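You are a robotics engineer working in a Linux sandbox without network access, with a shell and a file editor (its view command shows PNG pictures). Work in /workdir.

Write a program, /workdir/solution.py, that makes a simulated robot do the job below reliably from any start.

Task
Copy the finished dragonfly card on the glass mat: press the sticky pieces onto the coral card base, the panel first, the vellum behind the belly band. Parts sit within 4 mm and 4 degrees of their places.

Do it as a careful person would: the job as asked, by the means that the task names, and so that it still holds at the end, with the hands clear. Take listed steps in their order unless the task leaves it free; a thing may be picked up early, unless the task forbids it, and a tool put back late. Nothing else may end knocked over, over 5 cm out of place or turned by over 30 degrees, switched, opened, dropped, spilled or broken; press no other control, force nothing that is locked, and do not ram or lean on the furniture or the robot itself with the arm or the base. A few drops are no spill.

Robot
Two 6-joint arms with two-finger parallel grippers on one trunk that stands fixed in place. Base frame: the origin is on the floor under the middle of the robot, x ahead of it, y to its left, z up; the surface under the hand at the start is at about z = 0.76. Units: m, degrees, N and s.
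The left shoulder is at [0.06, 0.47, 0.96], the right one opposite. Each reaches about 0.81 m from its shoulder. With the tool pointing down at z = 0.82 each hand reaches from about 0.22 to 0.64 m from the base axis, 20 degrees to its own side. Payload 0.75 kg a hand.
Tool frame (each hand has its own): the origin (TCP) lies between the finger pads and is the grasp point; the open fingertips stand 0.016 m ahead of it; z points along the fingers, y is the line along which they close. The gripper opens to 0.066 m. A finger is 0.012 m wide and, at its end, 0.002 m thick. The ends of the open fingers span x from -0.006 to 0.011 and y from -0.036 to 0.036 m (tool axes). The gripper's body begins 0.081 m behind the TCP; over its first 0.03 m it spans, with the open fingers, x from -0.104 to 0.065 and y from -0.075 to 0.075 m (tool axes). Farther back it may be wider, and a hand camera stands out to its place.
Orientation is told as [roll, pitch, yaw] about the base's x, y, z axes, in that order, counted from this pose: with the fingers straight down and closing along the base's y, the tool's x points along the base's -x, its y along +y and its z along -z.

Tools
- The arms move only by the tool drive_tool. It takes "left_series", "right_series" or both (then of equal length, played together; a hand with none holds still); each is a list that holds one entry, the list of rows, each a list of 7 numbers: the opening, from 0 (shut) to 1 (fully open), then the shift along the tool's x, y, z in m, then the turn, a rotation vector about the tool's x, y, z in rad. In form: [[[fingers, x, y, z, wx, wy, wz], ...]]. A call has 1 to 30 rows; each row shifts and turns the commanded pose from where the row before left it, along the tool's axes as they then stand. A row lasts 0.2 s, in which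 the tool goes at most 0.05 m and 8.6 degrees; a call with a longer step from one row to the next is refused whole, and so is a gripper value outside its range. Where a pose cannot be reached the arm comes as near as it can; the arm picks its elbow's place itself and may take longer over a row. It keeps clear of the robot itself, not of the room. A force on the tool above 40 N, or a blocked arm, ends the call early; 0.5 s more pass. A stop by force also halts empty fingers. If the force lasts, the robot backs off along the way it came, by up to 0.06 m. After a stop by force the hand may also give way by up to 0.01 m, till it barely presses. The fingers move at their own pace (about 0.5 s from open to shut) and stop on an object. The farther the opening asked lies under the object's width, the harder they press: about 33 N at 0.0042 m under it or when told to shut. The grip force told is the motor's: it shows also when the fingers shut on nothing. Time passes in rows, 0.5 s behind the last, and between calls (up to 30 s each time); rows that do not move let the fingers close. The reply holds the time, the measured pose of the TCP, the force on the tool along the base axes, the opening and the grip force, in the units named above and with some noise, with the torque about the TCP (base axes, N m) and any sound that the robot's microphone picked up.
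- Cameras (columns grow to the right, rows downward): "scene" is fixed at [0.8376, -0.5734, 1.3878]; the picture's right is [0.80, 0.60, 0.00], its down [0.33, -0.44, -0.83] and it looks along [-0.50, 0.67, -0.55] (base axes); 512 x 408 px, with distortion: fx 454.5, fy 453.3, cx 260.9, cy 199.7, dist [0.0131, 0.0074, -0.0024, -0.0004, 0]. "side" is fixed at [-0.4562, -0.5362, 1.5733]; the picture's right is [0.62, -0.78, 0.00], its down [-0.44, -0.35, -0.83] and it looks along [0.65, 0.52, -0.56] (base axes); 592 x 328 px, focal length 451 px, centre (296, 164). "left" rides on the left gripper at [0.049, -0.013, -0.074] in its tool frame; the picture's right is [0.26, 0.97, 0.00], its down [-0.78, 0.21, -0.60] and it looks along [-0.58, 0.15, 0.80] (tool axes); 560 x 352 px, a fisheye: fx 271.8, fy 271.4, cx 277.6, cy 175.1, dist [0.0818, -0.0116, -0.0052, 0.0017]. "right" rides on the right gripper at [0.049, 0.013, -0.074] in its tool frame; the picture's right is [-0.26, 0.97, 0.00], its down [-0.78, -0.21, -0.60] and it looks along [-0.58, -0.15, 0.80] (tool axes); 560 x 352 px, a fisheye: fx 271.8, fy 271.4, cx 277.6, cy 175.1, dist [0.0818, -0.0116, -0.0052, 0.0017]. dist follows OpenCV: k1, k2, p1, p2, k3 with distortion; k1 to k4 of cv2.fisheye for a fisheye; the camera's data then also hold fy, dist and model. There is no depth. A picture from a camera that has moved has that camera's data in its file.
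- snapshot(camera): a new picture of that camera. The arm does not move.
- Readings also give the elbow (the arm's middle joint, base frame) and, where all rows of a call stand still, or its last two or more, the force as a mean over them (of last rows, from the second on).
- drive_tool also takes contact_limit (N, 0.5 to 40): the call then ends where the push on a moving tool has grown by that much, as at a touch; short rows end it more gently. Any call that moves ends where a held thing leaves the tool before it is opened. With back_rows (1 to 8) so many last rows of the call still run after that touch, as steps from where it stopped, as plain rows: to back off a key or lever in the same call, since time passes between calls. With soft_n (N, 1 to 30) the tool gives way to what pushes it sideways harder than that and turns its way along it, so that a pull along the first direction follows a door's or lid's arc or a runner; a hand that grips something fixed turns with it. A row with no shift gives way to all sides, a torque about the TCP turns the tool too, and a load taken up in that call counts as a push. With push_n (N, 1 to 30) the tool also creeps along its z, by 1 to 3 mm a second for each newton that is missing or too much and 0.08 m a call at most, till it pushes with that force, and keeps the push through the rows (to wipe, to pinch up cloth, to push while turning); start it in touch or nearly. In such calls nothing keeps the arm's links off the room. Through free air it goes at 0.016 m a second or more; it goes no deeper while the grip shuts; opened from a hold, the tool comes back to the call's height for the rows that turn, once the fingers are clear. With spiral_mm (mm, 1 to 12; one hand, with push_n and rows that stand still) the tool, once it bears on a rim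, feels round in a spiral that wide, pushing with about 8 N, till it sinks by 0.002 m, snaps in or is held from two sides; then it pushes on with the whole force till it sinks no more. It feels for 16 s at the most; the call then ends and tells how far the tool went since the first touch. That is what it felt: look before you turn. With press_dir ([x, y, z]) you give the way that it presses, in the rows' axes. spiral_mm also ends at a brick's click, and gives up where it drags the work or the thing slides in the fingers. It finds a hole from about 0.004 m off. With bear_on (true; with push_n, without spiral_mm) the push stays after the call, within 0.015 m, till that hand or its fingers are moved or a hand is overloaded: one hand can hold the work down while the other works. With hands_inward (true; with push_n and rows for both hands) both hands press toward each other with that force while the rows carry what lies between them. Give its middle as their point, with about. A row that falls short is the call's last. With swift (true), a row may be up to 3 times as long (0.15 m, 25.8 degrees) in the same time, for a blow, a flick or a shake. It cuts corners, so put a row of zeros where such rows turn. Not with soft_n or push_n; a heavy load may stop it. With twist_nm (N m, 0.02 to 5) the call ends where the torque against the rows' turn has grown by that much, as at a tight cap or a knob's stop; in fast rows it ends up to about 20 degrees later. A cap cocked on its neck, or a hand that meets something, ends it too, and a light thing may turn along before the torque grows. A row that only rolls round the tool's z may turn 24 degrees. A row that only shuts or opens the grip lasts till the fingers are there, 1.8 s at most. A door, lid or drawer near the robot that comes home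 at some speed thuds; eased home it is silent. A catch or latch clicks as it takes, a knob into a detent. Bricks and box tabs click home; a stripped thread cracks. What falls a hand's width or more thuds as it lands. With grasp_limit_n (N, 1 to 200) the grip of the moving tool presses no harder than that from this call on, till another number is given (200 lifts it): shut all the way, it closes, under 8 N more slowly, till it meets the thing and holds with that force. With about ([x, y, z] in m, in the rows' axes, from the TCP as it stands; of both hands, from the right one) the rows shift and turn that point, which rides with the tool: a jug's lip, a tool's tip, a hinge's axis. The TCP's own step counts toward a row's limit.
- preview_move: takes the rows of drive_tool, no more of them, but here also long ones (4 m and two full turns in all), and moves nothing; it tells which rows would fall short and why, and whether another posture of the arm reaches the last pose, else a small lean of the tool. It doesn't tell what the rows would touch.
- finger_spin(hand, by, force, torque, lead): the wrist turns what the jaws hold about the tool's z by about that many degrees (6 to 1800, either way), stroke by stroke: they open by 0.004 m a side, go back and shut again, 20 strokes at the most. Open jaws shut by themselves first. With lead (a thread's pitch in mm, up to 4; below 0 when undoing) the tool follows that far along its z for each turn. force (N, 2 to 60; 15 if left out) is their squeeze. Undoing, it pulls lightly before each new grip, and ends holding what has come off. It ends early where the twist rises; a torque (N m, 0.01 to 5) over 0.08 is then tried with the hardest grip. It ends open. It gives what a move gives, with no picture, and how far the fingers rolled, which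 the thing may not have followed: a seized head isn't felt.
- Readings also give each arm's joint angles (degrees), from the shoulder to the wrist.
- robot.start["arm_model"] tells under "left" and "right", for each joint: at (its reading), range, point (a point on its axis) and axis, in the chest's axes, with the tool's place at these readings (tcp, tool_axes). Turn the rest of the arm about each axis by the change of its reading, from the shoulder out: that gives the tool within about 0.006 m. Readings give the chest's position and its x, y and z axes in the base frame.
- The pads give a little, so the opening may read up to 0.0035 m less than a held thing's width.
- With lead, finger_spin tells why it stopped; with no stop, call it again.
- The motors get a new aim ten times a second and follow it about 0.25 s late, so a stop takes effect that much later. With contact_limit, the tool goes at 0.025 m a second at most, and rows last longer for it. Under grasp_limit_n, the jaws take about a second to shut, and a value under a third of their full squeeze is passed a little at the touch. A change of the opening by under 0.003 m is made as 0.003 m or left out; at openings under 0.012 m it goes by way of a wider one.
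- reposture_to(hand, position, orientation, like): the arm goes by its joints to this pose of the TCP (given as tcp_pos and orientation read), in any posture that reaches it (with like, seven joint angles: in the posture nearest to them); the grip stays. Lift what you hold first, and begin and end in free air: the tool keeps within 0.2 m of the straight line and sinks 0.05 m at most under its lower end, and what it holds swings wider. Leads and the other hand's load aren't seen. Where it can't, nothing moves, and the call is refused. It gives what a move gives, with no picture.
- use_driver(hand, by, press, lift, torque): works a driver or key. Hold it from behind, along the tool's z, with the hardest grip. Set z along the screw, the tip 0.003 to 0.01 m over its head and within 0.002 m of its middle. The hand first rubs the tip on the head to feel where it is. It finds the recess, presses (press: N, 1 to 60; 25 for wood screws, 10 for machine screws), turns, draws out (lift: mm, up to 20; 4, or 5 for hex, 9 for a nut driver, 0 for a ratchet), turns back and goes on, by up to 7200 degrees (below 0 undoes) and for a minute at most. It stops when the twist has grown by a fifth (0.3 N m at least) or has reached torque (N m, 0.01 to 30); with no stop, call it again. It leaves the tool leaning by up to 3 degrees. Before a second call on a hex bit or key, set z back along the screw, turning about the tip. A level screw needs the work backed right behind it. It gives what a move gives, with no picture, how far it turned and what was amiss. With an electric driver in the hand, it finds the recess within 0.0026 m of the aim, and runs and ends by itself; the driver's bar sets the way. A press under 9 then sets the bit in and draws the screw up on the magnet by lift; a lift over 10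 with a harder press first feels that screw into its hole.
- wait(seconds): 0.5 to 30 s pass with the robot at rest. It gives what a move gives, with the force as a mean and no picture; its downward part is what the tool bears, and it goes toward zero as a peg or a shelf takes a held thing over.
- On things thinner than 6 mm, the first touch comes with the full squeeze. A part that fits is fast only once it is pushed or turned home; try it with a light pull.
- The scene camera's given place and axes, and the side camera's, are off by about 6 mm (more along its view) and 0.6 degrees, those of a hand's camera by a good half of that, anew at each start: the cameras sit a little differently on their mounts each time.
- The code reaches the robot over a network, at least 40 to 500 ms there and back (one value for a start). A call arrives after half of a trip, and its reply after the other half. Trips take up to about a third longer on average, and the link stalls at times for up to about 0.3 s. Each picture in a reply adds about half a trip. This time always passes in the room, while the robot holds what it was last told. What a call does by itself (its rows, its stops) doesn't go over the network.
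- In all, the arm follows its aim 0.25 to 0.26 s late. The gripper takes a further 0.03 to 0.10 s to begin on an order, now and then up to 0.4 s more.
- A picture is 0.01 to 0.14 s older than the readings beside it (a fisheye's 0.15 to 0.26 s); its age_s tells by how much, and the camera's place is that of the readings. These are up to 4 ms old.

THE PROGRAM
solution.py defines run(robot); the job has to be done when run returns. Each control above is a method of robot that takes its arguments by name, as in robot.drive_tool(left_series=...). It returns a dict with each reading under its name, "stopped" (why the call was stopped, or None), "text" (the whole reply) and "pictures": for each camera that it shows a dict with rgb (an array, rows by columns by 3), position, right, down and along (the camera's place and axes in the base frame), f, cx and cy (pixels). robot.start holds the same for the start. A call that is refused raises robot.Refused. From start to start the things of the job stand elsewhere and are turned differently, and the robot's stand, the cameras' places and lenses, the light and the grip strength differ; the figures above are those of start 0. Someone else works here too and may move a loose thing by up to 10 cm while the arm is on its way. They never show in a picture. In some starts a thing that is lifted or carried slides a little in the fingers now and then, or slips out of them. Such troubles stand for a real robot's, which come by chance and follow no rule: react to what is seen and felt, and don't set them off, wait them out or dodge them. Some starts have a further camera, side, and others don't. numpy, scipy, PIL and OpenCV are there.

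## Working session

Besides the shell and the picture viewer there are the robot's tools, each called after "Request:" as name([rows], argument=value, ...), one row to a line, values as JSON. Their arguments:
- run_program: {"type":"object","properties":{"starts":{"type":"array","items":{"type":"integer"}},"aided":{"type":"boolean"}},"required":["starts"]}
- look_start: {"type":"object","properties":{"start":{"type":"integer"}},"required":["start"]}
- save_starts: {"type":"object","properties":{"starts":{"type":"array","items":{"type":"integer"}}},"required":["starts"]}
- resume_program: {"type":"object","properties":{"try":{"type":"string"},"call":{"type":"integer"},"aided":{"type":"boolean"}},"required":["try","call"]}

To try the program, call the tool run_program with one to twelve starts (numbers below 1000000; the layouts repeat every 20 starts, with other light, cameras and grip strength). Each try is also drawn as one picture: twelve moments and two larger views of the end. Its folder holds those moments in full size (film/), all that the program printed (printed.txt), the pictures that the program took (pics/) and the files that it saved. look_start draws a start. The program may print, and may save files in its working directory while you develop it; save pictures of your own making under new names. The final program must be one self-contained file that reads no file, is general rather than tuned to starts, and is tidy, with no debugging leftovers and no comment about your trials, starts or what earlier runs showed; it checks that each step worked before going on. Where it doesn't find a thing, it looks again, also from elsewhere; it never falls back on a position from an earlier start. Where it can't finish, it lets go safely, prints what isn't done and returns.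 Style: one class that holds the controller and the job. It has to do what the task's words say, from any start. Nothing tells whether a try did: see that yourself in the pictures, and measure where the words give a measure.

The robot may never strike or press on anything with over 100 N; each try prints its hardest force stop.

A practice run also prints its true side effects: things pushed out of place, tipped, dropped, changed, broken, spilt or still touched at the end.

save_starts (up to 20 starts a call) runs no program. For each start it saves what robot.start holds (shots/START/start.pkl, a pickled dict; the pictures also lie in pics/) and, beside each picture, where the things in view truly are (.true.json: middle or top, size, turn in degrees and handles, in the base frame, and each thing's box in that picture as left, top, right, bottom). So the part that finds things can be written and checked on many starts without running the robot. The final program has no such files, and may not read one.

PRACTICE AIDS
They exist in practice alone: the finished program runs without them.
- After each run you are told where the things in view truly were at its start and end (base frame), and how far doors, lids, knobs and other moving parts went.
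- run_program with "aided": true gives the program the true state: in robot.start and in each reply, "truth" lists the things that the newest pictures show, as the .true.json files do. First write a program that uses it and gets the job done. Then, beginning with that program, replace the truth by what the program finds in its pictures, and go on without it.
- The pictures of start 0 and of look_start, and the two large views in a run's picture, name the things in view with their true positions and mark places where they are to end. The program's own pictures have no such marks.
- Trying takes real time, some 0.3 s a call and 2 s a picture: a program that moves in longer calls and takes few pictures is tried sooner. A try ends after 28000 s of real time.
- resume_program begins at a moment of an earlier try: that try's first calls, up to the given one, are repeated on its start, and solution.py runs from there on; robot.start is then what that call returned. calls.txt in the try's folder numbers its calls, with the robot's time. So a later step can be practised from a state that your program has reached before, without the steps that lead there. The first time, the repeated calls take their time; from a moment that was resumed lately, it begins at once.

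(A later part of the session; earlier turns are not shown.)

```bash
cd /workdir && sed -n 800,1150p job.py
```

```text
    def under_edge(panel, raised, pitch, opening, depth, hinge=PANEL_WIDTH):
        """The left hand with its lower finger under the panel's left edge, which is raised about a hinge line."""
        edge = panel @ shift(x=hinge * (1 - np.cos(raised)) - PANEL_WIDTH / 2, z=hinge * np.sin(raised) - PANEL_THICKNESS)
        return edge @ turn(z=-90 * DEG) @ turn(x=-90 * DEG - pitch) @ shift(-PAD_MIDDLE, -opening / 2, depth)

    @staticmethod
    def tipped(panel, raised, hinge=PANEL_WIDTH):
        line = shift(x=hinge - PANEL_WIDTH / 2, z=-PANEL_THICKNESS)
        return panel @ line @ turn(y=raised) @ inv(line)

    def see_panel(self, reach):
        view = self.snap('left')
        if not self.fit(view, self.things['panel'], reach):
            raise InterruptedError('the panel was not where it had been')
        if reach > 9:
            self.see_card(self.without(view, 'panel'), reach)
        return self.where('panel')

    def pick_panel(self):
        """Slip a finger under the edge that juts out from its board, tip the panel up and pinch it."""
        opening, depth, hinge = 24 * MM, 10 * MM, PANEL_WIDTH - PANEL_OVERHANG
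        self.open_wide('left')
        self.survey('left', 'panel', self.where('card')[1, 3] + 0.21, PANEL_TOP, 'card')
        self.line('left', self.where('panel') @ shift(0.06, 0, 0.14) @ leaning('left'))
        panel = self.see_panel(13)
        self.glide('left', self.inverse('left', shift(0, 0.02, 0.07) @ self.under_edge(panel, 0, 40 * DEG, opening, depth)))
        panel = self.see_panel(9)
        self.set_grip('left', opening)
        self.line('left', self.under_edge(panel, 0, PANEL_TILT, opening - 10 * MM, -12 * MM))
        panel = self.see_panel(6)
        self.settle('left', self.under_edge(panel, 0, PANEL_TILT, opening - 6 * MM, -8 * MM))
        self.settle('left', self.under_edge(panel, 0, PANEL_TILT, opening - 4 * MM, depth))
        self.trace('left', [self.under_edge(panel, part * 18 * DEG, PANEL_TILT, opening, depth, hinge) for part in eased(9)])
        self.pinch_panel(self.under_edge(panel, PANEL_TILT, PANEL_TILT, PANEL_THICKNESS, depth, hinge),
                         self.tipped(panel, PANEL_TILT, hinge), 30 * MM)
        self.things['panel'].taken_at = self.stance('left')[0]

    def pinch_panel(self, pinch, panel, height):
        if self.set_grip('left', 0, 5) < 1 * MM:
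            raise InterruptedError('the fingers missed the panel')
        self.put('panel', inv(pinch) @ panel, spread(3, 0.5, 1, 2), 'left')
        self.line('left', shift(z=height) @ pinch, 6 * MM)
        self.set_grip('left', 0, 15)

    def watch_panel(self):
        """See panel and card with the right hand's camera, which waits beside the card."""
        view = self.snap('right')
        return self.see(view, 'panel') and self.see_card(self.without(view, 'panel'), 4)

    def tilted_over_card(self, height):
        """The left hand with the panel's right edge so high over its place, allowing for its slide on the way down."""
        goal = self.tipped(self.place_of('panel') @ self.allowance, PANEL_TILT)
        return shift(z=height) @ goal @ inv(self.things['panel'].pose)

    def aim_panel(self):
        """Bring the panel close over its place, as the right hand's camera sees it."""
        panel = self.things['panel']
        self.line('right', self.where('card') @ shift(0.09, 0, 0.14) @ leaning('right', 52 * DEG))
        if not self.see_card(self.without(self.snap('right'), 'panel'), 9):
            self.line('left', shift(z=panel.taken_at[2, 3] - self.stance('left')[0][2, 3]) @ self.stance('left')[0])
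            self.line('left', panel.taken_at)
            self.find_card()
            raise InterruptedError('the card was not where it had been')
        self.line('left', self.tilted_over_card(max(8 * MM, gap(self.tilted_over_card(0), self.stance('left')[0])[2])))
        self.line('left', self.tilted_over_card(8 * MM))
        for _ in range(2):
            seen = self.watch_panel()
            self.settle('left', self.tilted_over_card(5 * MM))
        if not seen:
            raise InterruptedError('panel and card were not seen together')

    def lay_panel(self, within=None):
        """Set its right edge on the card and let it down on the lower finger; take it up again if it sits amiss."""
        opening, pitch = 20 * MM, 50 * DEG
        self.alight('left', self.tilted_over_card(0))
        aim, finger = self.place_of('panel') @ self.allowance, carry(inv(self.things['panel'].pose), [PAD_MIDDLE, 0, 0])
        flat, depth = aim @ shift(y=finger[1]), finger[0] + PANEL_WIDTH / 2
        low = np.arcsin((depth * np.sin(pitch) + 2 * MM) / PANEL_WIDTH)
        way = [self.under_edge(flat, PANEL_TILT + (low - PANEL_TILT) * part, PANEL_TILT + (pitch - PANEL_TILT) * part,
                               opening, depth) for part in np.r_[0, eased(16)]]
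        self.set_grip('left', opening)
        self.put('panel', self.tipped(aim, low), spread(2, 0.5, 0.4, 2))
        self.trace('left', way)
        if within and not (self.watch_panel() and self.in_place('panel', within)):
            self.allowance = self.allowance @ pose_of(0.7 * step_of(inv(self.laid_flat('panel')) @ self.place_of('panel')))
            self.trace('left', way[::-1])
            self.pinch_panel(self.under_edge(flat, PANEL_TILT, PANEL_TILT, PANEL_THICKNESS, depth),
                             self.tipped(aim, PANEL_TILT), 8 * MM)
            return
        self.set_grip('right', 0, GRIP_FORCE)
        self.touch(levelled(self.where('panel') @ shift(x=52 * MM)), 35 * DEG)
        with self.bearing_down('right', 2):
            self.line('left', shift(y=depth + 6 * MM) @ self.stance('left')[0], 2 * MM)
        self.put('panel', self.place_of('panel'), spread(2, 0.1, 0.05, 2))
        self.park('left')

    def attach_panel(self, within):
        """Do the next thing that the panel needs; true once it is pressed on and seen in its place."""
        if not self.things['panel'].holder:
            if self.over_card('panel') and self.look_at('panel'):
                if not self.in_place('panel', TOLERANCE):
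                    raise RuntimeError('the panel has stuck beside its place')
                self.press('panel')
                return self.look_at('panel') and self.in_place('panel', TOLERANCE)
            self.pick_panel()
        self.aim_panel()
        self.lay_panel(within - 0.5)
        return False

    # ---------------------------------------------------------------- the toppers

    def raised(self, name, pose, height, slant):
        """A hand's pose raised by so much; with a limp strip it goes aslant, so that the free end stays put."""
        along = levelled(self.where(name))[:3, 0] * (self.things[name].droop > 0)
        return shift(*-slant * height * along) @ shift(z=height) @ pose

    def flatten(self, name):
        """Draw a topper away from what it leans on, so that it falls flat."""
        thing = self.things[name]
        thing.astray = True
        self.set_grip('right', 0, GRIP_FORCE)
        self.touch(level(*thing.pose[:3, 3]))
        self.bear_down('right', 1)
        downhill = 25 * MM * unit(thing.pose[:2, 2])
        self.line('right', shift(*downhill, -8 * MM) @ self.stance('right')[0], 2 * MM)

    def pick(self, name):
        """Take a topper by two edges, leaning the hand so that it also suits the topper's place."""
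        thing = self.things[name]

        def grip_at(lean, depth=0.0):
            grip = thing.pose @ thing.grip
            half_level = grip @ pose_of(step_of(inv(grip) @ levelled(grip)) / 2)
            return shift(z=-depth) @ half_level @ leaning('right', lean)

        def strain(lean):
            goals = [grip_at(lean), self.place_of(name) @ inv(thing.pose) @ grip_at(lean)]
            tilt = sum(norm(gap(self.nearest('right', goal), goal)[3:]) for goal in goals)
            scrape = sum(max(0, POST_TOP + 12 * MM - carry(goal, HOUSING)[:, 2].min()) for goal in goals)
            return tilt + abs(lean - 30 * DEG) / 10 + scrape * DEG / MM

        lean = min(np.radians([14, 18, 22, 26, 30, 33, 36]), key=strain)
        on_card = self.over_card(name)
        on_post = not on_card and thing.pose[2, 3] - thing.thickness > POST_TOP - 2 * MM
        self.set_grip('right', thing.width + (16 if on_post else 10) * MM)
        self.line('right', grip_at(lean, -12 * MM), 8 * MM)
        if not self.fit(self.snap('right'), thing):
            thing.astray = True
            raise InterruptedError(f'the {name} was not where it had been')
        self.alight('right', grip_at(lean, thing.depth if on_post else thing.thickness + 0.5 * MM))
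        if not (on_post or on_card):
            self.bear_down('right', 1)
        if abs(self.set_grip('right', 0, GRIP_FORCE) - thing.width) > 2.5 * MM:
            raise InterruptedError(f'the fingers missed the {name}')
        # The jaws centre and square what they take, so only the rest of the hand's miss is kept.
        miss = step_of(inv(thing.pose @ thing.grip) @ self.stance('right')[0] @ inv(leaning('right', lean)))
        thing.taken_at, thing.colour = self.stance('right')[0], thing.colours[0]
        self.put(name, inv(thing.grip @ pose_of(miss * [1, 0, 1, 1, 1, 0]) @ leaning('right', lean)),
                 spread(1, 0.5, 0.5, 1.5), 'right')
        self.set_grip('right', 0, HOLD_FORCE)
        if thing.droop:
            # The glue lets go of the post only to a slow peel.
            self.trace('right', [self.raised(name, thing.taken_at, z, 0.35) for z in np.linspace(0, 12 * MM, 36)])
        self.line('right', self.raised(name, thing.taken_at, 22 * MM + thing.droop + thing.depth / 2, 0.35), 3 * MM)

    def release_pose(self, name):
        """The hand over a held topper's place, with topper and fingertips just clear of the card."""
        thing, place = self.things[name], self.place_of(name)
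        pose = self.nearest('right', place @ inv(thing.pose))
        pose = shift(*gap(pose @ thing.pose, place)[:2]) @ pose
        tips = carry(pose, np.outer([-1, 1], [0, thing.width / 2 + 5 * MM, 0]))
        lowest = min(tips[:, 2].min() - 0.7 * MM, carry(pose @ thing.pose, thing.points)[:, 2].min() - thing.thickness)
        return shift(z=place[2, 3] - thing.thickness + 0.8 * MM - lowest) @ pose

    def hover(self, name, height, slant, pace):
        """Bring a held topper over its place and check on the card."""
        self.line('right', self.raised(name, self.release_pose(name), height, slant), pace)
        view = self.snap('right')
        if not self.see_card(view):
            self.find_card()
            raise InterruptedError('the card was not where it had been')
        return view

    def lay(self, name, within):
        """Look how the topper sits in the fingers, bring it down and let go, unless it has landed amiss."""
        thing = self.things[name]
        self.see(self.hover(name, 22 * MM + thing.droop, 0.65, 12 * MM), name)
        if thing.droop:
            # Its glue takes at the first touch, so the aim is settled before the hanging end comes down.
            self.hover(name, thing.droop, 0.3, 4 * MM)
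            self.settle('right', self.raised(name, self.release_pose(name), thing.droop, 0.3))
            self.line('right', self.raised(name, self.release_pose(name), 3 * MM, 0.3), 3 * MM)
            self.settle('right', self.raised(name, self.release_pose(name), 2 * MM, 0))
        else:
            self.see(self.hover(name, 9 * MM, 0, 4 * MM), name)
            self.alight('right', self.release_pose(name))
            if not self.in_place(name, within - 0.5):
                return self.rise('right', 15 * MM, 2 * MM)
        self.put(name, self.laid_flat(name), spread(1.5, 0.3, 0.5, 1.5))
        self.set_grip('right', thing.width + 8 * MM, HOLD_FORCE)
        self.rise('right', 15 * MM)

    def touch(self, spot, lean=30 * DEG):
        goal = spot @ leaning('right', lean)
        if self.stance('right')[0][2, 3] < goal[2, 3] + 6 * MM:
            self.rise('right', 10 * MM)
        self.line('right', shift(z=12 * MM) @ goal)
        self.alight('right', shift(z=1 * MM) @ goal)

    def press(self, name):
        """Press with the shut fingertips, which must come to bear at the height of the part's top."""
        self.set_grip('right', 0, GRIP_FORCE)
        for spot in self.things[name].spots:
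            spot = self.laid_flat(name) @ spot
            self.touch(spot)
            with self.bearing_down('right', PRESS_FORCE):
                self.now = self.robot.wait(seconds=1.5)
                sunk = spot[2, 3] - self.stance('right')[0][2, 3]
            if sunk > 3.5 * MM:
                raise InterruptedError(f'the fingertips did not bear on the {name}')

    def attach_topper(self, name, within):
        """Do the next thing that this topper needs; true once it is pressed on and seen in its place."""
        thing = self.things[name]
        if not thing.holder:
            self.find_topper(name)
            if self.in_place(name, TOLERANCE if thing.droop else within):
                self.press(name)
                return self.look_at(name) and self.in_place(name, TOLERANCE if thing.droop else LOOSEST)
            if abs((thing.pose @ thing.grip)[2, 1]) > np.sin(20 * DEG):
                self.flatten(name)
                return False
            self.pick(name)
        self.lay(name, within)
        return False

    # ---------------------------------------------------------------- the job

    def park(self, hand):
        side = 1 if hand == 'left' else -1
        self.line(hand, shift(0, side * 0.02, 0.08) @ self.stance(hand)[0])
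        self.glide(hand, self.inverse(hand, level(0.38, self.where('card')[1, 3] + 0.04 + side * 0.24, PARKED) @ leaning(hand)))

    def recover(self):
        """After a step that went wrong: note what has left the fingers, and draw empty hands back."""
        for name in self.held():
            thing = self.things[name]
            if self.now[thing.holder + '_gripper_width'] < max(thing.width - 3 * MM, 0.5 * MM):
                pose = levelled(self.where(name))
                self.put(name, shift(z=CARD_TOP + thing.thickness - pose[2, 3]) @ pose, spread(3, 5, 2, 3))
                thing.astray = True
        busy = [self.things[name].holder for name in self.held()]
        if 'right' not in busy:
            self.set_grip('right', self.now['right_gripper_width'] + 8 * MM, HOLD_FORCE)
            self.rise('right', 25 * MM)
        if 'left' not in busy and self.stance('left')[0][2, 3] < LOOKOUT - 0.05:
            self.set_grip('left', 20 * MM)
            self.line('left', shift(y=25 * MM) @ self.stance('left')[0], 2 * MM)
            self.park('left')

    def attach(self, name):
        troubled = False
        for attempt in range(TRIES):
            within = min(TIGHTEST + 0.25 * max(0, attempt - 1), LOOSEST)
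            try:
                if troubled:
                    self.recover()
                troubled = False
                if self.attach_panel(within) if name == 'panel' else self.attach_topper(name, within):
                    return
            except InterruptedError as trouble:
                print(f'Working on the {name}: {trouble}.')
                troubled = True
        raise RuntimeError(f'the {name} could not be brought to its place')

    def give_up(self):
        """Set down what is held, the panel on the card and a topper where it was taken, and let go."""
        self.recover()
        if self.things['panel'].holder:
            self.line('left', self.tilted_over_card(8 * MM))
            self.lay_panel()
        for name in self.held():
            thing = self.things[name]
            above = shift(z=25 * MM + thing.droop) @ thing.taken_at
            self.rise('right', gap(self.stance('right')[0], above)[2])
            self.line('right', above)
            self.line('right', thing.taken_at, 3 * MM)
            self.put(name, self.where(name), spread(3, 3, 2, 3))
            self.recover()

    def work(self):
        to_do = list(PARTS)
        try:
            self.reposture('left', level(0.38, 0.3, PARKED) @ leaning('left'))
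            self.reposture('right', level(0.39, -0.03, LOOKOUT) @ leaning('right'))
            self.find_card()
            while to_do:
                if to_do[0] == 'vellum':
                    self.find_board()
                self.attach(to_do[0])
                to_do.pop(0)
            print('The card is finished.')
        except (RuntimeError, InterruptedError, self.robot.Refused) as trouble:
            print(f'Stopped: {trouble}. Not done: {", ".join(to_do)}.')
            with suppress(InterruptedError, self.robot.Refused):
                self.give_up()
        with suppress(InterruptedError, self.robot.Refused):
            self.park('right')


def run(robot):
    CardMaker(robot).work()
```

```bash
cd /workdir && cat spy.py mk.sh drop.py drop2.py notes_of.py summ.py rep.py; ls; ls runs 2>/dev/null | tail -5
```

```text
# ======== development wrapper ========
import pickle, copy, traceback, glob, sys, time
T0=time.time(); LIMIT=50*60
np.set_printoptions(precision=2, suppress=True, linewidth=200)
TN={'card':'coral card base','board':'topper board','panel':'embossed coral panel','vellum':'vellum strip','band':'pearled belly band','label':'sentiment label','butterfly':'die-cut butterfly','small dragonfly':'small dragonfly','large dragonfly':'large dragonfly'}
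def show(T): return np.r_[T[:3,3]*1e3,Rotation.from_matrix(T[:3,:3]).as_euler('xyz',degrees=True)]
def mmdeg(g): return np.r_[g[:3]/MM,g[3:]/DEG]
def fmt(v,p=1): return '['+' '.join(f'{x:.{p}f}' for x in v)+']'
def overlay(m,view,things,k=1.5):
    im=cv2.resize(view.lens['rgb'],None,fx=k,fy=k,interpolation=cv2.INTER_CUBIC)
    for t in things:
        t=m.things[t] if isinstance(t,str) else t
        for u in m.project(view,carry(inv(m.camera(view))@m.seen_at(view,t),t.points)):
            cv2.circle(im,tuple(int(round(v*k+(k-1)/2)) for v in u),1,(0,255,0),-1)
    return im
def state(m): return dict(arms=copy.deepcopy({h:{k:v for k,v in vars(a).items() if k in('aim','grip','slack','slack_doubt','offsets','mount','aligned')} for h,a in m.arms.items()}),
    things=copy.deepcopy({n:{k:v for k,v in vars(t).items() if k not in('points','tangents','normals','corners','spots','seat','grip','place','name','width','depth','droop','thickness','colour','colours','reach','overlaps','sides')} for n,t in m.things.items()}),doubt=m.doubt.astype(np.float64))
class Spy:
    def __init__(s,robot): s.r=robot; s.start=robot.start; s.Refused=robot.Refused; s.log=[('start',{},robot.start,None)]; s.m=None; s.truth={}; s.notes=[]; s.note(robot.start)
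    def note(s,r):
        for t in r.get('truth') or []:
            o=s.truth.get(t['name']); s.truth[t['name']]=t
            if o and t['name'] in('topper board','card platform','panel board') and norm(np.subtract(o['centre'],t['centre']))>.004: s.say('TRUTH MOVED',t['name'],o['centre'],o['yaw'],t['centre'],t['yaw'],loud=True)
    def say(s,*a,loud=False):
        line=f'{len(s.log)-1} '+' '.join(str(x) for x in a); s.notes.append(line)
        if loud: print(line)
    def tr(s,n):
        t=s.truth.get(TN[n]); return t and f"T{t['centre']} {t['yaw']} t{t['tilt']}"
    def __getattr__(s,n):
        def call(**kw):
            if time.time()-T0>LIMIT: raise TimeoutError('real time')
            r=getattr(s.r,n)(**kw)
            st=state(s.m) if s.m else None
            if st and n!='snapshot' and len(s.log)%1: st['doubt']=None
            s.log.append((n,kw,r,st)); s.note(r)
            if r.get('stopped'): s.say('STOPPED',r['stopped'])
            return r
        return call
    def dump(s):
        pickle.dump(s.log,open('log.pkl','wb')); open('notes.txt','w').write('\n'.join(s.notes)+'\n')
class Dev(CardMaker):
    keep=True
    def say(m,*a,**k): m.robot.say(*a,**k)
    def support(m,edges,whole):
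        view,thing=m.cur,edges.thing
        m.last=CardMaker.support(edges,whole); m.shot=overlay(m,view,[thing]) if m.keep else None; m.lastpose=m.seen_at(view,thing); return m.last
    def fit(m,view,thing,*a,**k):
        m.cur=view; m.last=-1; m.lastpose=m.seen_at(view,thing); m.shot=view.lens['rgb']; before=m.seen_at(view,thing); ok=super().fit(view,thing,*a,**k); n=thing.name
        if not ok and len(a)>1 and a[1]==.85: return ok
        m.say('  fit',view.hand[0],n,'ok' if ok else 'FAIL','%.2f'%m.last,fmt(show(m.lastpose)),'d',fmt(mmdeg(step_of(inv(before)@m.lastpose))),m.robot.tr(n) if n in TN else '')
        if m.keep: cv2.imwrite('o%03d_%s%s.jpg'%(len(m.robot.log)-1,n[:5].strip(),'' if ok else '_FAIL'),m.shot[...,::-1])
        return ok
    def alight(m,h,goal):
        i=len(m.robot.log); super().alight(h,goal); m.say('  alight',len(m.robot.log)-i,fmt(mmdeg(gap(goal,m.stance(h)[0]))))
    def in_place(m,n,within):
        ok=super().in_place(n,within); m.say(' in_place',n,ok,fmt(mmdeg(step_of(inv(m.place_of(n))@m.where(n))))); return ok
    def set_grip(m,h,o,*a,**k):
        w=super().set_grip(h,o,*a,**k); m.say('  grip',h[0],'%.1f'%(o/MM),'->',w,m.now[h+'_grasp_force']); return w
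    @contextmanager
    def bearing_down(m,h,F):
        T=m.stance(h)[0]
        with super().bearing_down(h,F):
            yield
            m.say('  bear',F,fmt(mmdeg(gap(T,m.stance(h)[0]))),'z %.1f'%((m.stance(h)[0][2,3]-m.where('card')[2,3])/MM),m.now.get(h+'_mean force'))
    def recover(m):
        m.say('RECOVER'); super().recover()
for _n in ('attach','peel','pick','lay','press','find_topper','survey','pick_panel','aim_panel','lay_panel','give_up','park'):
    def _w(n):
        def f(m,*a,**k): m.say(n,*[x for x in a if isinstance(x,str)],'t=%.0f'%m.now['time_s']); return getattr(CardMaker,n)(m,*a,**k)
        return f
    if hasattr(CardMaker,_n): setattr(Dev,_n,_w(_n))
def load(run):
    d=sorted(glob.glob(f'/workdir/runs/{run}*'))[0]; L=pickle.load(open(d+'/log.pkl','rb'))
    spy=Spy(SimpleNamespace(start=L[0][2],Refused=KeyError)); m=Dev(spy); m.keep=False; spy.m=m; return L,m
def restore(m,L,i,j=None):
    m.now=[r for n,k,r,s in L[:i+1] if 'left_tcp_pos' in r][-1]; st=copy.deepcopy(L[i if j is None else j][3])
    for h,a in m.arms.items(): vars(a).update(st['arms'][h])
    for n,t in st['things'].items(): vars(m.things[n]).update({k:v for k,v in t.items() if k!='colour'})
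    m.doubt=st['doubt']
    if L[i][0]=='snapshot' and L[i][1]['camera'] in HANDS:
        h=L[i][1]['camera']; return m.make_view(h,L[i][2]['pictures'][h])
def snaps(L): return [i for i,l in enumerate(L) if l[0]=='snapshot']
def resume(robot,run,i):
    L,m=load(run); spy=Spy(robot); spy.m=m; m.robot=spy; m.keep=True; restore(m,L,i+1 if i+1<len(L) else i); spy.log=L[:i+1]
    for h,a in m.arms.items(): a.aim,a.grip=L[i][3]['arms'][h]['aim'],L[i][3]['arms'][h]['grip']
    for l in L[:i+1]: spy.note(l[2])
    if 'left_tcp_pos' in robot.start: m.now=robot.start
    else: m.now=[r for n,k,r,s in L[:i+1] if 'left_tcp_pos' in r][-1]
    return spy,m
def verdict(spy):
    c=spy.truth.get(TN['card']); out=[]
    if not c: return ''
    C=shift(*c['centre'])@turn(z=c['yaw']*DEG)
    for n in PARTS:
        t=spy.truth.get(TN[n])
        if t: d=carry(inv(C),np.array(t['centre']))[:2]/MM-PARTS[n]['place'][:2]; out.append(f"{n[:5]}({d[0]:.0f},{d[1]:.0f},{t['yaw']-c['yaw']:.0f})")
    return ' '.join(out)
_print=print
def run(robot):
    global print
    spy=Spy(robot); m=Dev(spy); spy.m=m
    def print(*a): 'TRUTH' in str(a) or spy.notes.append(f'{len(spy.log)-1} PRINT '+' '.join(map(str,a))); _print(len(spy.log)-1,*a)
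    try: m.work()
    except TimeoutError: _print('CUT OFF BY MY TIME GUARD')
    finally: spy.dump(); _print(len(spy.log),'calls',m.now['time_s'],'s',verdict(spy))
#!/bin/bash
# mk.sh addon 'extra python'
cat job.py spy.py $1 > solution.py; echo "$2" >> solution.py; python -c "import solution"


class Drop(Dev):
    def slip(m,name,h,f):
        m.say('INJECT',name,'%.2f'%f,fmt(show(m.where(name))))
        m.set_grip(h,m.things[name].width+6*MM,HOLD_FORCE); m.set_grip(h,0,HOLD_FORCE)
        m.say('FELL',name,'%.2f'%f,m.robot.tr(name),loud=True)
        raise InterruptedError('injected')
    def part_way(m,h,goal,f,pace):
        start=m.stance(h)[0]; g=gap(start,goal)*f
        m.line(h,frame(rotation(g[3:])@start[:3,:3],start[:3,3]+g[:3]),pace)
    def hover(m,name,height,slant,pace):
        if m.plan.get(name) and pace>8*MM:
            f=m.plan[name].pop(0)
            m.part_way('right',m.raised(name,m.release_pose(name),height,slant),f,pace); m.slip(name,'right',f)
        return super().hover(name,height,slant,pace)
    def aim_panel(m):
        if m.plan.get('panel'):
            f=m.plan['panel'].pop(0)
            if f<1:
                m.part_way('left',m.tilted_over_card(max(8*MM,gap(m.tilted_over_card(0),m.stance('left')[0])[2])),f,15*MM)
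            else: super().aim_panel()
            m.slip('panel','left',f)
        super().aim_panel()
    def attach(m,name):
        if name==STOP: raise RuntimeError('test over')
        super().attach(name)
def run(robot):
    global print
    spy=Spy(robot); m=Drop(spy); spy.m=m
    m.plan=plan(np.random.default_rng(int(abs(robot.start['right_tcp_pos'][0]*1e4*7+robot.start['left_tcp_pos'][1]*1e4))))
    def print(*a):
        if 'TRUTH' not in str(a) and 'FELL' not in str(a): spy.notes.append(f'{len(spy.log)-1} PRINT '+' '.join(map(str,a)))
        if 'injected' not in str(a): _print(len(spy.log)-1,*[str(x).replace('Working on the ','').replace('stopped in row','row').replace('; the commanded pose is now the measured one','')[:100] for x in a])
    try: m.work()
    except TimeoutError: _print('CUT OFF BY MY TIME GUARD')
    finally: spy.dump(); _print(len(spy.log),'calls',verdict(spy))


class Done(Exception): pass
class Drop(Dev):
    def slip(m,name,h,f):
        m.say('INJECT',name,'%.2f'%f,fmt(show(m.where(name))))
        m.set_grip(h,m.things[name].width+6*MM,HOLD_FORCE); m.set_grip(h,0,HOLD_FORCE)
        m.say('FELL',name,'%.2f'%f,m.robot.tr(name))
        t=m.robot.truth[TN[name]]; m.fell=f"{name[:5]} z{t['centre'][2]} t{t['tilt']} @{len(m.robot.log)-1}"; m.errs=0
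        raise InterruptedError('injected')
    def hover(m,name,height,slant,pace):
        t=m.robot.truth[TN[name]]; good=t['centre'][2]>.785 and norm(np.subtract(t['centre'],m.where(name)[:3,3]))<.008
        if m.fell: m.res.append(m.fell+(' OK' if good else ' BADHOLD')+'*'*m.errs); m.fell=None
        goal=m.raised(name,m.release_pose(name),height,slant); start=m.stance('right')[0]; g=gap(start,goal)
        room=(m.where('card')[1,3]-.085-m.where(name)[1,3])
        if m.left and room>.02:
            m.left-=1; f=m.rng.uniform(.005,room*(.7 if m.left else 1))/g[1]; g=g*f
            m.line('right',frame(rotation(g[3:])@start[:3,:3],start[:3,3]+g[:3]),pace); m.slip(name,'right',f)
        m.line('right',goal,pace); m.line('right',shift(z=-15*MM)@goal,pace)
        m.put(name,m.laid_flat(name),spread(1.5,.3,.5,1.5)); m.set_grip('right',m.things[name].width+8*MM,HOLD_FORCE); m.rise('right',15*MM)
        raise Done
    def recover(m): m.errs+=1; super().recover()
    def flatten(m,name): m.say('flatten',name); m.fell=(m.fell or '')+' F'; super().flatten(name)
    def work(m):
        m.reposture('left', level(0.38, 0.3, PARKED) @ leaning('left')); m.reposture('right', level(0.39, -0.03, LOOKOUT) @ leaning('right'))
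        m.find_card(); m.find_board()
        for name in m.names:
            m.left=2; m.fell=None; m.errs=-1
            try: m.attach(name)
            except Done: pass
            except RuntimeError as e:
                m.res.append(f'{m.fell} FAILED {str(e)[-14:]}'); m.give_up()
TRIES=6
def run(robot):
    global print
    spy=Spy(robot); m=Drop(spy); spy.m=m; m.res=[]
    m.rng=np.random.default_rng(int(abs(robot.start['right_tcp_pos'][0]*1e4*7+robot.start['left_tcp_pos'][1]*1e4)))
    m.names=['band']+list(m.rng.permutation(['large dragonfly','label','small dragonfly','butterfly']))
    def print(*a): spy.notes.append(f'{len(spy.log)-1} PRINT '+' '.join(map(str,a)))
    try: m.work()
    except TimeoutError: _print('CUT OFF BY MY TIME GUARD',m.fell)
    finally: spy.dump(); _print(len(spy.log),'calls',' | '.join(m.res))
import sys,re
run=sys.argv[1]; a,b=int(sys.argv[2]),int(sys.argv[3])
last=None
for l in open(f'runs/{run}/notes.txt'):
    i=int(l.split()[0])
    if not a<=i<=b: continue
    if re.search(r'FAIL 0\.[0-4]|RECOVER|find_topper|in_place|injected|fit r card ok|grip r [1-9]|alight|INJECT|lay ',l): continue
    l=re.sub(r' d \[.*?\]','',l).replace('Working on the ','').replace(' dragonfly','').replace('  ',' ').replace('fit r ','')
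    print(l.rstrip()[:130])
import sys,glob,re,collections
for d in sorted(sum((glob.glob(f'/workdir/runs/{a}*') for a in sys.argv[1:]),[])):
    try: N=open(d+'/notes.txt').read().split('\n')
    except: continue
    picks=collections.Counter(re.search(r'pick (.*) t=',l).group(1)[:5] for l in N if re.search(r'\d pick .* t=',l))
    lays=collections.Counter(re.search(r'lay[ _](.*) t=',l).group(1)[:5] for l in N if re.search(r'\d lay[ _].* t=',l))
    pr=collections.Counter(re.search(r'press (.*) t=',l).group(1)[:5] for l in N if re.search(r'\d press .* t=',l))
    fails=[' '.join(l.split()[:1]+l.split()[3:4]+[l.split('FAIL')[1].split()[0]]) for l in N if 'FAIL' in l]
    print(d.split('/')[-1],'picks',{k:v for k,v in picks.items() if v>1},'lays',{k:v for k,v in lays.items() if v>1},'press',{k:v for k,v in pr.items() if v>1},'| '+'; '.join(fails))
import sys
def edit(path,*pairs):
    s=open(path).read()
    for a,b in zip(pairs[::2],pairs[1::2]):
        assert s.count(a)==1,(s.count(a),a)
        s=s.replace(a,b)
    open(path,'w').write(s)
core.py
counter
crop.py
dev.py
dev5.py
dev_head.py
drop.py
drop2.py
dump.py
dump2.py
e1.py
e10.py
e11.py
e12.py
e13.py
e14.py
e15.py
e16.py
e17.py
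e18.py
e19.py
e2.py
e20.py
e21.py
e22.py
e23.py
e24.py
e25.py
e26.py
e27.py
e28.py
e29.py
e3.py
e30.py
e31.py
e32.py
e33.py
e34.py
e35.py
e4.py
e5.py
e6.py
e7.py
e8.py
e9.py
fit.py
job.py
job_v1.py
job_v2.py
job_v3.py
job_v4.py
job_v5.py
job_v6.py
kin.py
lay.py
lib.py
m0.py
mk.sh
notes_of.py
pics
rep.py
rt.py
runs
sheet.py
shots
solution.py
spy.py
start0
summ.py
t1.py
t10.py
t11.py
t12.py
t13.py
t14.py
t15.py
t16.py
t17.py
t18.py
t19.py
t2.py
t20.py
t21.py
t22.py
t23.py
t24.py
t3.py
t30.py
t31.py
t4.py
t40.py
t41.py
t42.py
t43.py
t44.py
t45.py
t46.py
t47.py
t48.py
t49.py
t5.py
t50.py
t51.py
t52.py
t53.py
t6.py
t60.py
t61.py
t62.py
t63.py
t64.py
t65.py
t66.py
t67.py
t7.py
t8.py
t9.py
v
056_start42
056_start43
056_start44
056_start45
056_start46
```

```bash
cd /workdir && grep -n "STOPPED\|FELL" runs/056_start39/notes.txt | head -30; grep -n "STOPPED" runs/056_start37/notes.txt | head; cat t20.py; grep -h "FELL" runs/05[456]*/notes.txt | awk '{print $0}' | sed 's/.*FELL //' | awk '{n=NF; print $1, $(n-1), $n}' | sort | awk '{printf "%s:%s/%s  ", $1,$2,$3} END {print ""}' | fold -w 220
```

```text
22:27 FELL band 0.30 T[0.346, -0.096, 0.775] -85.0 t11
41:48 FELL band 0.45 T[0.342, -0.008, 0.775] -87.0 t6
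73:90 FELL small dragonfly 0.55 T[0.42, -0.064, 0.77] -87.0 t0
92:113 FELL small dragonfly 0.37 T[0.409, -0.014, 0.762] -88.0 t0
130:156 FELL label 0.32 T[0.416, -0.138, 0.788] -87.0 t0
149:180 FELL label 0.61 T[0.425, -0.011, 0.761] -89.0 t0
220:264 FELL butterfly 0.29 T[0.357, -0.141, 0.771] -85.0 t17
259:319 STOPPED stopped in row 8 (right hand): the force on the tool passed its limit at 42 N (the readings are from after the stop); the commanded pose is now the measured one
195:159 STOPPED stopped in row 4 (right hand): the held thing left the tool; the commanded pose is now the measured one
478:420 STOPPED stopped in row 8 (right hand): the force on the tool passed its limit at 40 N (the readings are from after the stop); the commanded pose is now the measured one
exec(open('job.py').read()); exec(open('spy.py').read())
L,m=load(sys.argv[1]); a,b=int(sys.argv[2]),int(sys.argv[3]); names=sys.argv[4:]; h='left' if 'panel' in names[:1] else 'right'
for i,(n,kw,r,st) in enumerate(L):
    if i<a or i>b: continue
    t={x['name']:x for x in r.get('truth') or []}
    s=' '.join(str((t[TN[k]]['centre'],t[TN[k]]['yaw'],t[TN[k]]['tilt'],t[TN[k]]['foot_top_z'])) if TN[k] in t else '-' for k in names)
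    if 'right_tcp_pos' in r and st:
        restore(m,L,i); print(i,n[:5],len(kw.get(h+'_series',[[]])[0]),fmt(m.stance(h)[0][:3,3]*1e3),r[h+'_gripper_width'],r[h+'_grasp_force'],s)
    else: print(i,n[:5],s)
band:-84.0/t11  band:-84.0/t11  band:-85.0/t11  band:-85.0/t5  band:-86.0/t0  band:-86.0/t0  band:-87.0/t6  band:-88.0/t0  band:-88.0/t6  band:-88.0/t6  band:-90.0/t0  band:-90.0/t0  band:-90.0/t0  band:-90.0/t0  band:-9
0.0/t11  band:-90.0/t11  band:-90.0/t11  band:-90.0/t11  band:-90.0/t12  band:-90.0/t2  band:-90.0/t7  band:-91.0/t0  band:-91.0/t0  band:-91.0/t0  band:-91.0/t0  band:-91.0/t2  band:-91.0/t6  band:-91.0/t6  band:-91.0/t
6  band:-91.0/t7  band:-92.0/t0  band:-93.0/t0  butterfly:-26.0/t78  butterfly:-80.0/t0  butterfly:-83.0/t40  butterfly:-85.0/t12  butterfly:-85.0/t17  butterfly:-86.0/t0  butterfly:-87.0/t0  butterfly:-87.0/t0  butterfl
y:-88.0/t0  butterfly:-88.0/t0  butterfly:-89.0/t0  butterfly:-89.0/t0  butterfly:-90.0/t0  butterfly:-90.0/t0  butterfly:-90.0/t0  butterfly:-91.0/t0  butterfly:-91.0/t0  butterfly:-92.0/t0  butterfly:-92.0/t38  label:-
114.0/t0  label:-76.0/t0  label:-76.0/t0  label:-83.0/t15  label:-85.0/t0  label:-85.0/t0  label:-86.0/t0  label:-86.0/t31  label:-87.0/t0  label:-88.0/t0  label:-88.0/t28  label:-89.0/t0  label:-89.0/t0  label:-89.0/t15
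  label:-89.0/t19  label:-90.0/t0  label:-90.0/t16  label:-90.0/t17  label:-90.0/t25  label:-91.0/t0  label:-91.0/t13  label:-91.0/t20  label:-91.0/t24  label:-91.0/t9  label:-93.0/t0  label:-97.0/t0  large:-66.0/t9  lar
ge:-69.0/t6  large:-81.0/t36  large:-83.0/t6  large:-84.0/t20  large:-84.0/t6  large:-85.0/t2  large:-89.0/t17  large:-89.0/t19  large:-89.0/t7  large:-90.0/t15  large:-90.0/t19  large:-90.0/t2  large:-90.0/t7  large:-90
.0/t9  large:-91.0/t23  large:-91.0/t6  large:-91.0/t7  large:-91.0/t7  large:-92.0/t18  large:-92.0/t6  large:-93.0/t12  small:-80.0/t0  small:-80.0/t41  small:-85.0/t0  small:-85.0/t0  small:-86.0/t0  small:-87.0/t0  s
mall:-87.0/t34  small:-88.0/t0  small:-88.0/t0  small:-89.0/t0  small:-89.0/t0  small:-89.0/t0  small:-90.0/t0  small:-90.0/t0  small:-90.0/t0  small:-91.0/t0  small:-91.0/t22  small:-91.0/t35  small:-91.0/t41  small:-91
.0/t49  small:-93.0/t0  small:-95.0/t0  small:-99.0/t40  
```

```bash
cd /workdir && python notes_of.py 056_start39 264 325; echo; python notes_of.py 056_start37 385 425 | tail -22; python t20.py 056_start39 300 322 butterfly | cut -c1-140
```

```text
264  grip r 0.0 -> 0.0 25.4
264 FELL butterfly 0.29 T[0.357, -0.141, 0.771] -85.0 t17
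269  butterfly ok 0.97 [360.7 -148.5 785.6 -3.1 2.3 -85.9] T[0.357, -0.141, 0.771] -85.0 t17
271  butterfly ok 1.00 [358.9 -145.5 779.1 -5.6 5.9 -85.9] T[0.357, -0.141, 0.771] -85.0 t17
271 pick butterfly t=569
274  butterfly ok 1.00 [357.3 -145.6 776.7 -10.0 4.8 -85.9] T[0.357, -0.141, 0.771] -85.0 t17
286  grip r 0.0 -> 0.0 24.2
286 PRINT butterfly: the fingers missed the butterfly.
292  butterfly ok 0.90 [355.8 -147.5 777.0 -10.2 5.7 -84.3] T[0.355, -0.144, 0.77] -84.0 t0
292 pick butterfly t=635
295  butterfly ok 0.86 [355.4 -147.4 776.6 -7.3 3.4 -83.8] T[0.355, -0.144, 0.77] -84.0 t0
304  grip r 0.0 -> 0.0152 3.8
304 PRINT butterfly: the fingers missed the butterfly.
310  butterfly ok 0.91 [349.9 -148.7 776.1 -2.7 5.8 -47.7] T[0.349, -0.146, 0.77] -48.0 t0
310 pick butterfly t=685
313  butterfly ok 0.90 [349.4 -148.6 775.9 -0.5 3.0 -47.7] T[0.349, -0.146, 0.77] -48.0 t0
315 TRUTH MOVED topper board [0.357, -0.192, 0.771] -84.0 [0.352, -0.186, 0.771] -84.0
315 PRINT 315 TRUTH MOVED topper board [0.357, -0.192, 0.771] -84.0 [0.352, -0.186, 0.771] -84.0
319 STOPPED stopped in row 8 (right hand): the force on the tool passed its limit at 42 N (the readings are from after the stop); 
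319 PRINT butterfly: stopped in row 8 (right hand): the force on the tool passed its limit at 42 N (the readings are from after th
325  butterfly ok 0.91 [342.8 -144.1 776.9 -0.2 3.0 -48.0] T[0.343, -0.142, 0.77] -48.0 t0
325 pick butterfly t=724

386  butterfly FAIL 0.56 [419.0 -117.5 768.6 -1.6 -9.6 -65.6] T[0.322, -0.278, 0.773] -122.0 t36
386  butterfly FAIL 0.54 [413.9 -101.5 781.5 -2.7 -10.2 0.3] T[0.322, -0.278, 0.773] -122.0 t36
386  butterfly FAIL 0.56 [414.6 -97.9 772.8 0.7 -9.5 1.1] T[0.322, -0.278, 0.773] -122.0 t36
386  butterfly FAIL 0.50 [422.1 -134.6 764.3 -5.8 3.6 -83.8] T[0.322, -0.278, 0.773] -122.0 t36
386  butterfly FAIL 0.51 [421.6 -136.8 772.9 -11.9 4.5 -83.8] T[0.322, -0.278, 0.773] -122.0 t36
390  butterfly FAIL 0.58 [189.5 -215.9 786.3 -29.4 1.9 109.4] T[0.322, -0.278, 0.773] -122.0 t36
390  butterfly ok 0.94 [318.3 -278.6 774.7 16.5 24.6 -124.4] T[0.322, -0.278, 0.773] -122.0 t36
392  butterfly ok 0.91 [319.1 -279.8 777.5 18.9 24.3 -123.0] T[0.322, -0.278, 0.773] -122.0 t36
392 pick butterfly t=1051
395  butterfly ok 1.00 [319.7 -279.5 776.9 19.2 24.0 -123.4] T[0.322, -0.278, 0.773] -122.0 t36
417  grip r 0.0 -> 0.0 18.8
417 PRINT butterfly: the fingers missed the butterfly.
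417 give_up t=1155
419 attach large t=1160
420 TRUTH MOVED topper board [0.368, -0.163, 0.771] -81.0 [0.371, -0.157, 0.771] -81.0
420 PRINT 420 TRUTH MOVED topper board [0.368, -0.163, 0.771] -81.0 [0.371, -0.157, 0.771] -81.0
420 STOPPED stopped in row 8 (right hand): the force on the tool passed its limit at 40 N (the readings are from after the stop); 
420 PRINT large: stopped in row 8 (right hand): the force on the tool passed its limit at 40 N (the readings are from after the st
424 TRUTH MOVED topper board [0.371, -0.158, 0.771] -81.0 [0.374, -0.149, 0.771] -80.0
424 PRINT 424 TRUTH MOVED topper board [0.371, -0.158, 0.771] -81.0 [0.374, -0.149, 0.771] -80.0
425 TRUTH MOVED topper board [0.374, -0.149, 0.771] -80.0 [0.376, -0.145, 0.771] -80.0
425 PRINT 425 TRUTH MOVED topper board [0.374, -0.149, 0.771] -80.0 [0.376, -0.145, 0.771] -80.0
300 drive 15 [355.4 -142.5 777.6] 0.029 0.0 ([0.353, -0.148, 0.77], -83.0, 0, [0.768, 0.772])
301 drive 12 [358.8 -144.6 778.1] 0.029 0.1 ([0.353, -0.148, 0.77], -83.0, 0, [0.768, 0.772])
302 drive 6 [360.9 -141.9 776.7] 0.029 0.1 ([0.353, -0.148, 0.77], -83.0, 0, [0.768, 0.772])
303 drive 6 [357.6 -144.7 774.3] 0.029 0.0 ([0.353, -0.149, 0.77], -83.0, 0, [0.768, 0.772])
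304 drive 1 [351.7 -141.4 774.7] 0.0152 3.8 ([0.349, -0.146, 0.77], -47.0, 3, [0.768, 0.773])
305 drive 1 [352.6 -143.4 773.8] 0.0238 0.8 ([0.349, -0.146, 0.77], -48.0, 0, [0.768, 0.772])
306 drive 12 [358.1 -136.4 795.8] 0.0234 0.1 ([0.349, -0.146, 0.77], -48.0, 0, [0.768, 0.772])
307 drive 8 [359.3 -131.6 805.8] 0.0234 0.1 ([0.349, -0.146, 0.77], -48.0, 0, [0.768, 0.772])
308 drive 10 [372.3 -162.6 811.2] 0.0234 0.1 ([0.349, -0.146, 0.77], -48.0, 0, [0.768, 0.772])
309 drive 1 [371.7 -162.9 810.8] 0.0653 0.1 ([0.349, -0.146, 0.77], -48.0, 0, [0.768, 0.772])
310 snaps ([0.349, -0.146, 0.77], -48.0, 0, [0.768, 0.772])
311 drive 1 [371.6 -163.2 810.9] 0.0284 0.1 ([0.349, -0.146, 0.77], -48.0, 0, [0.768, 0.772])
312 drive 17 [359.0 -173.0 780.7] 0.0281 0.0 ([0.349, -0.146, 0.77], -48.0, 0, [0.768, 0.772])
313 snaps ([0.349, -0.146, 0.77], -48.0, 0, [0.768, 0.772])
314 drive 30 [363.4 -197.7 772.8] 0.0271 0.0 ([0.348, -0.149, 0.77], -48.0, 0, [0.768, 0.772])
315 drive 30 [358.6 -187.3 772.1] 0.0271 0.0 ([0.343, -0.143, 0.77], -48.0, 0, [0.768, 0.772])
316 drive 6 [357.1 -179.0 772.5] 0.0281 0.0 ([0.342, -0.14, 0.77], -48.0, 0, [0.768, 0.772])
317 drive 10 [358.9 -188.5 771.9] 0.0277 0.0 ([0.342, -0.142, 0.77], -48.0, 0, [0.768, 0.772])
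318 drive 10 [363.7 -197.9 771.2] 0.0274 0.0 ([0.342, -0.142, 0.77], -48.0, 0, [0.768, 0.772])
319 drive 12 [369.7 -205.5 771.9] 0.029 1.4 ([0.343, -0.142, 0.77], -48.0, 0, [0.768, 0.772])
320 drive 1 [370.8 -205.1 772.3] 0.037 0.0 ([0.343, -0.142, 0.77], -48.0, 0, [0.768, 0.772])
321 drive 13 [379.3 -201.0 794.0] 0.037 0.0 ([0.343, -0.142, 0.77], -48.0, 0, [0.768, 0.772])
322 drive 8 [384.4 -203.8 803.7] 0.037 0.0 ([0.343, -0.142, 0.77], -48.0, 0, [0.768, 0.772])
```

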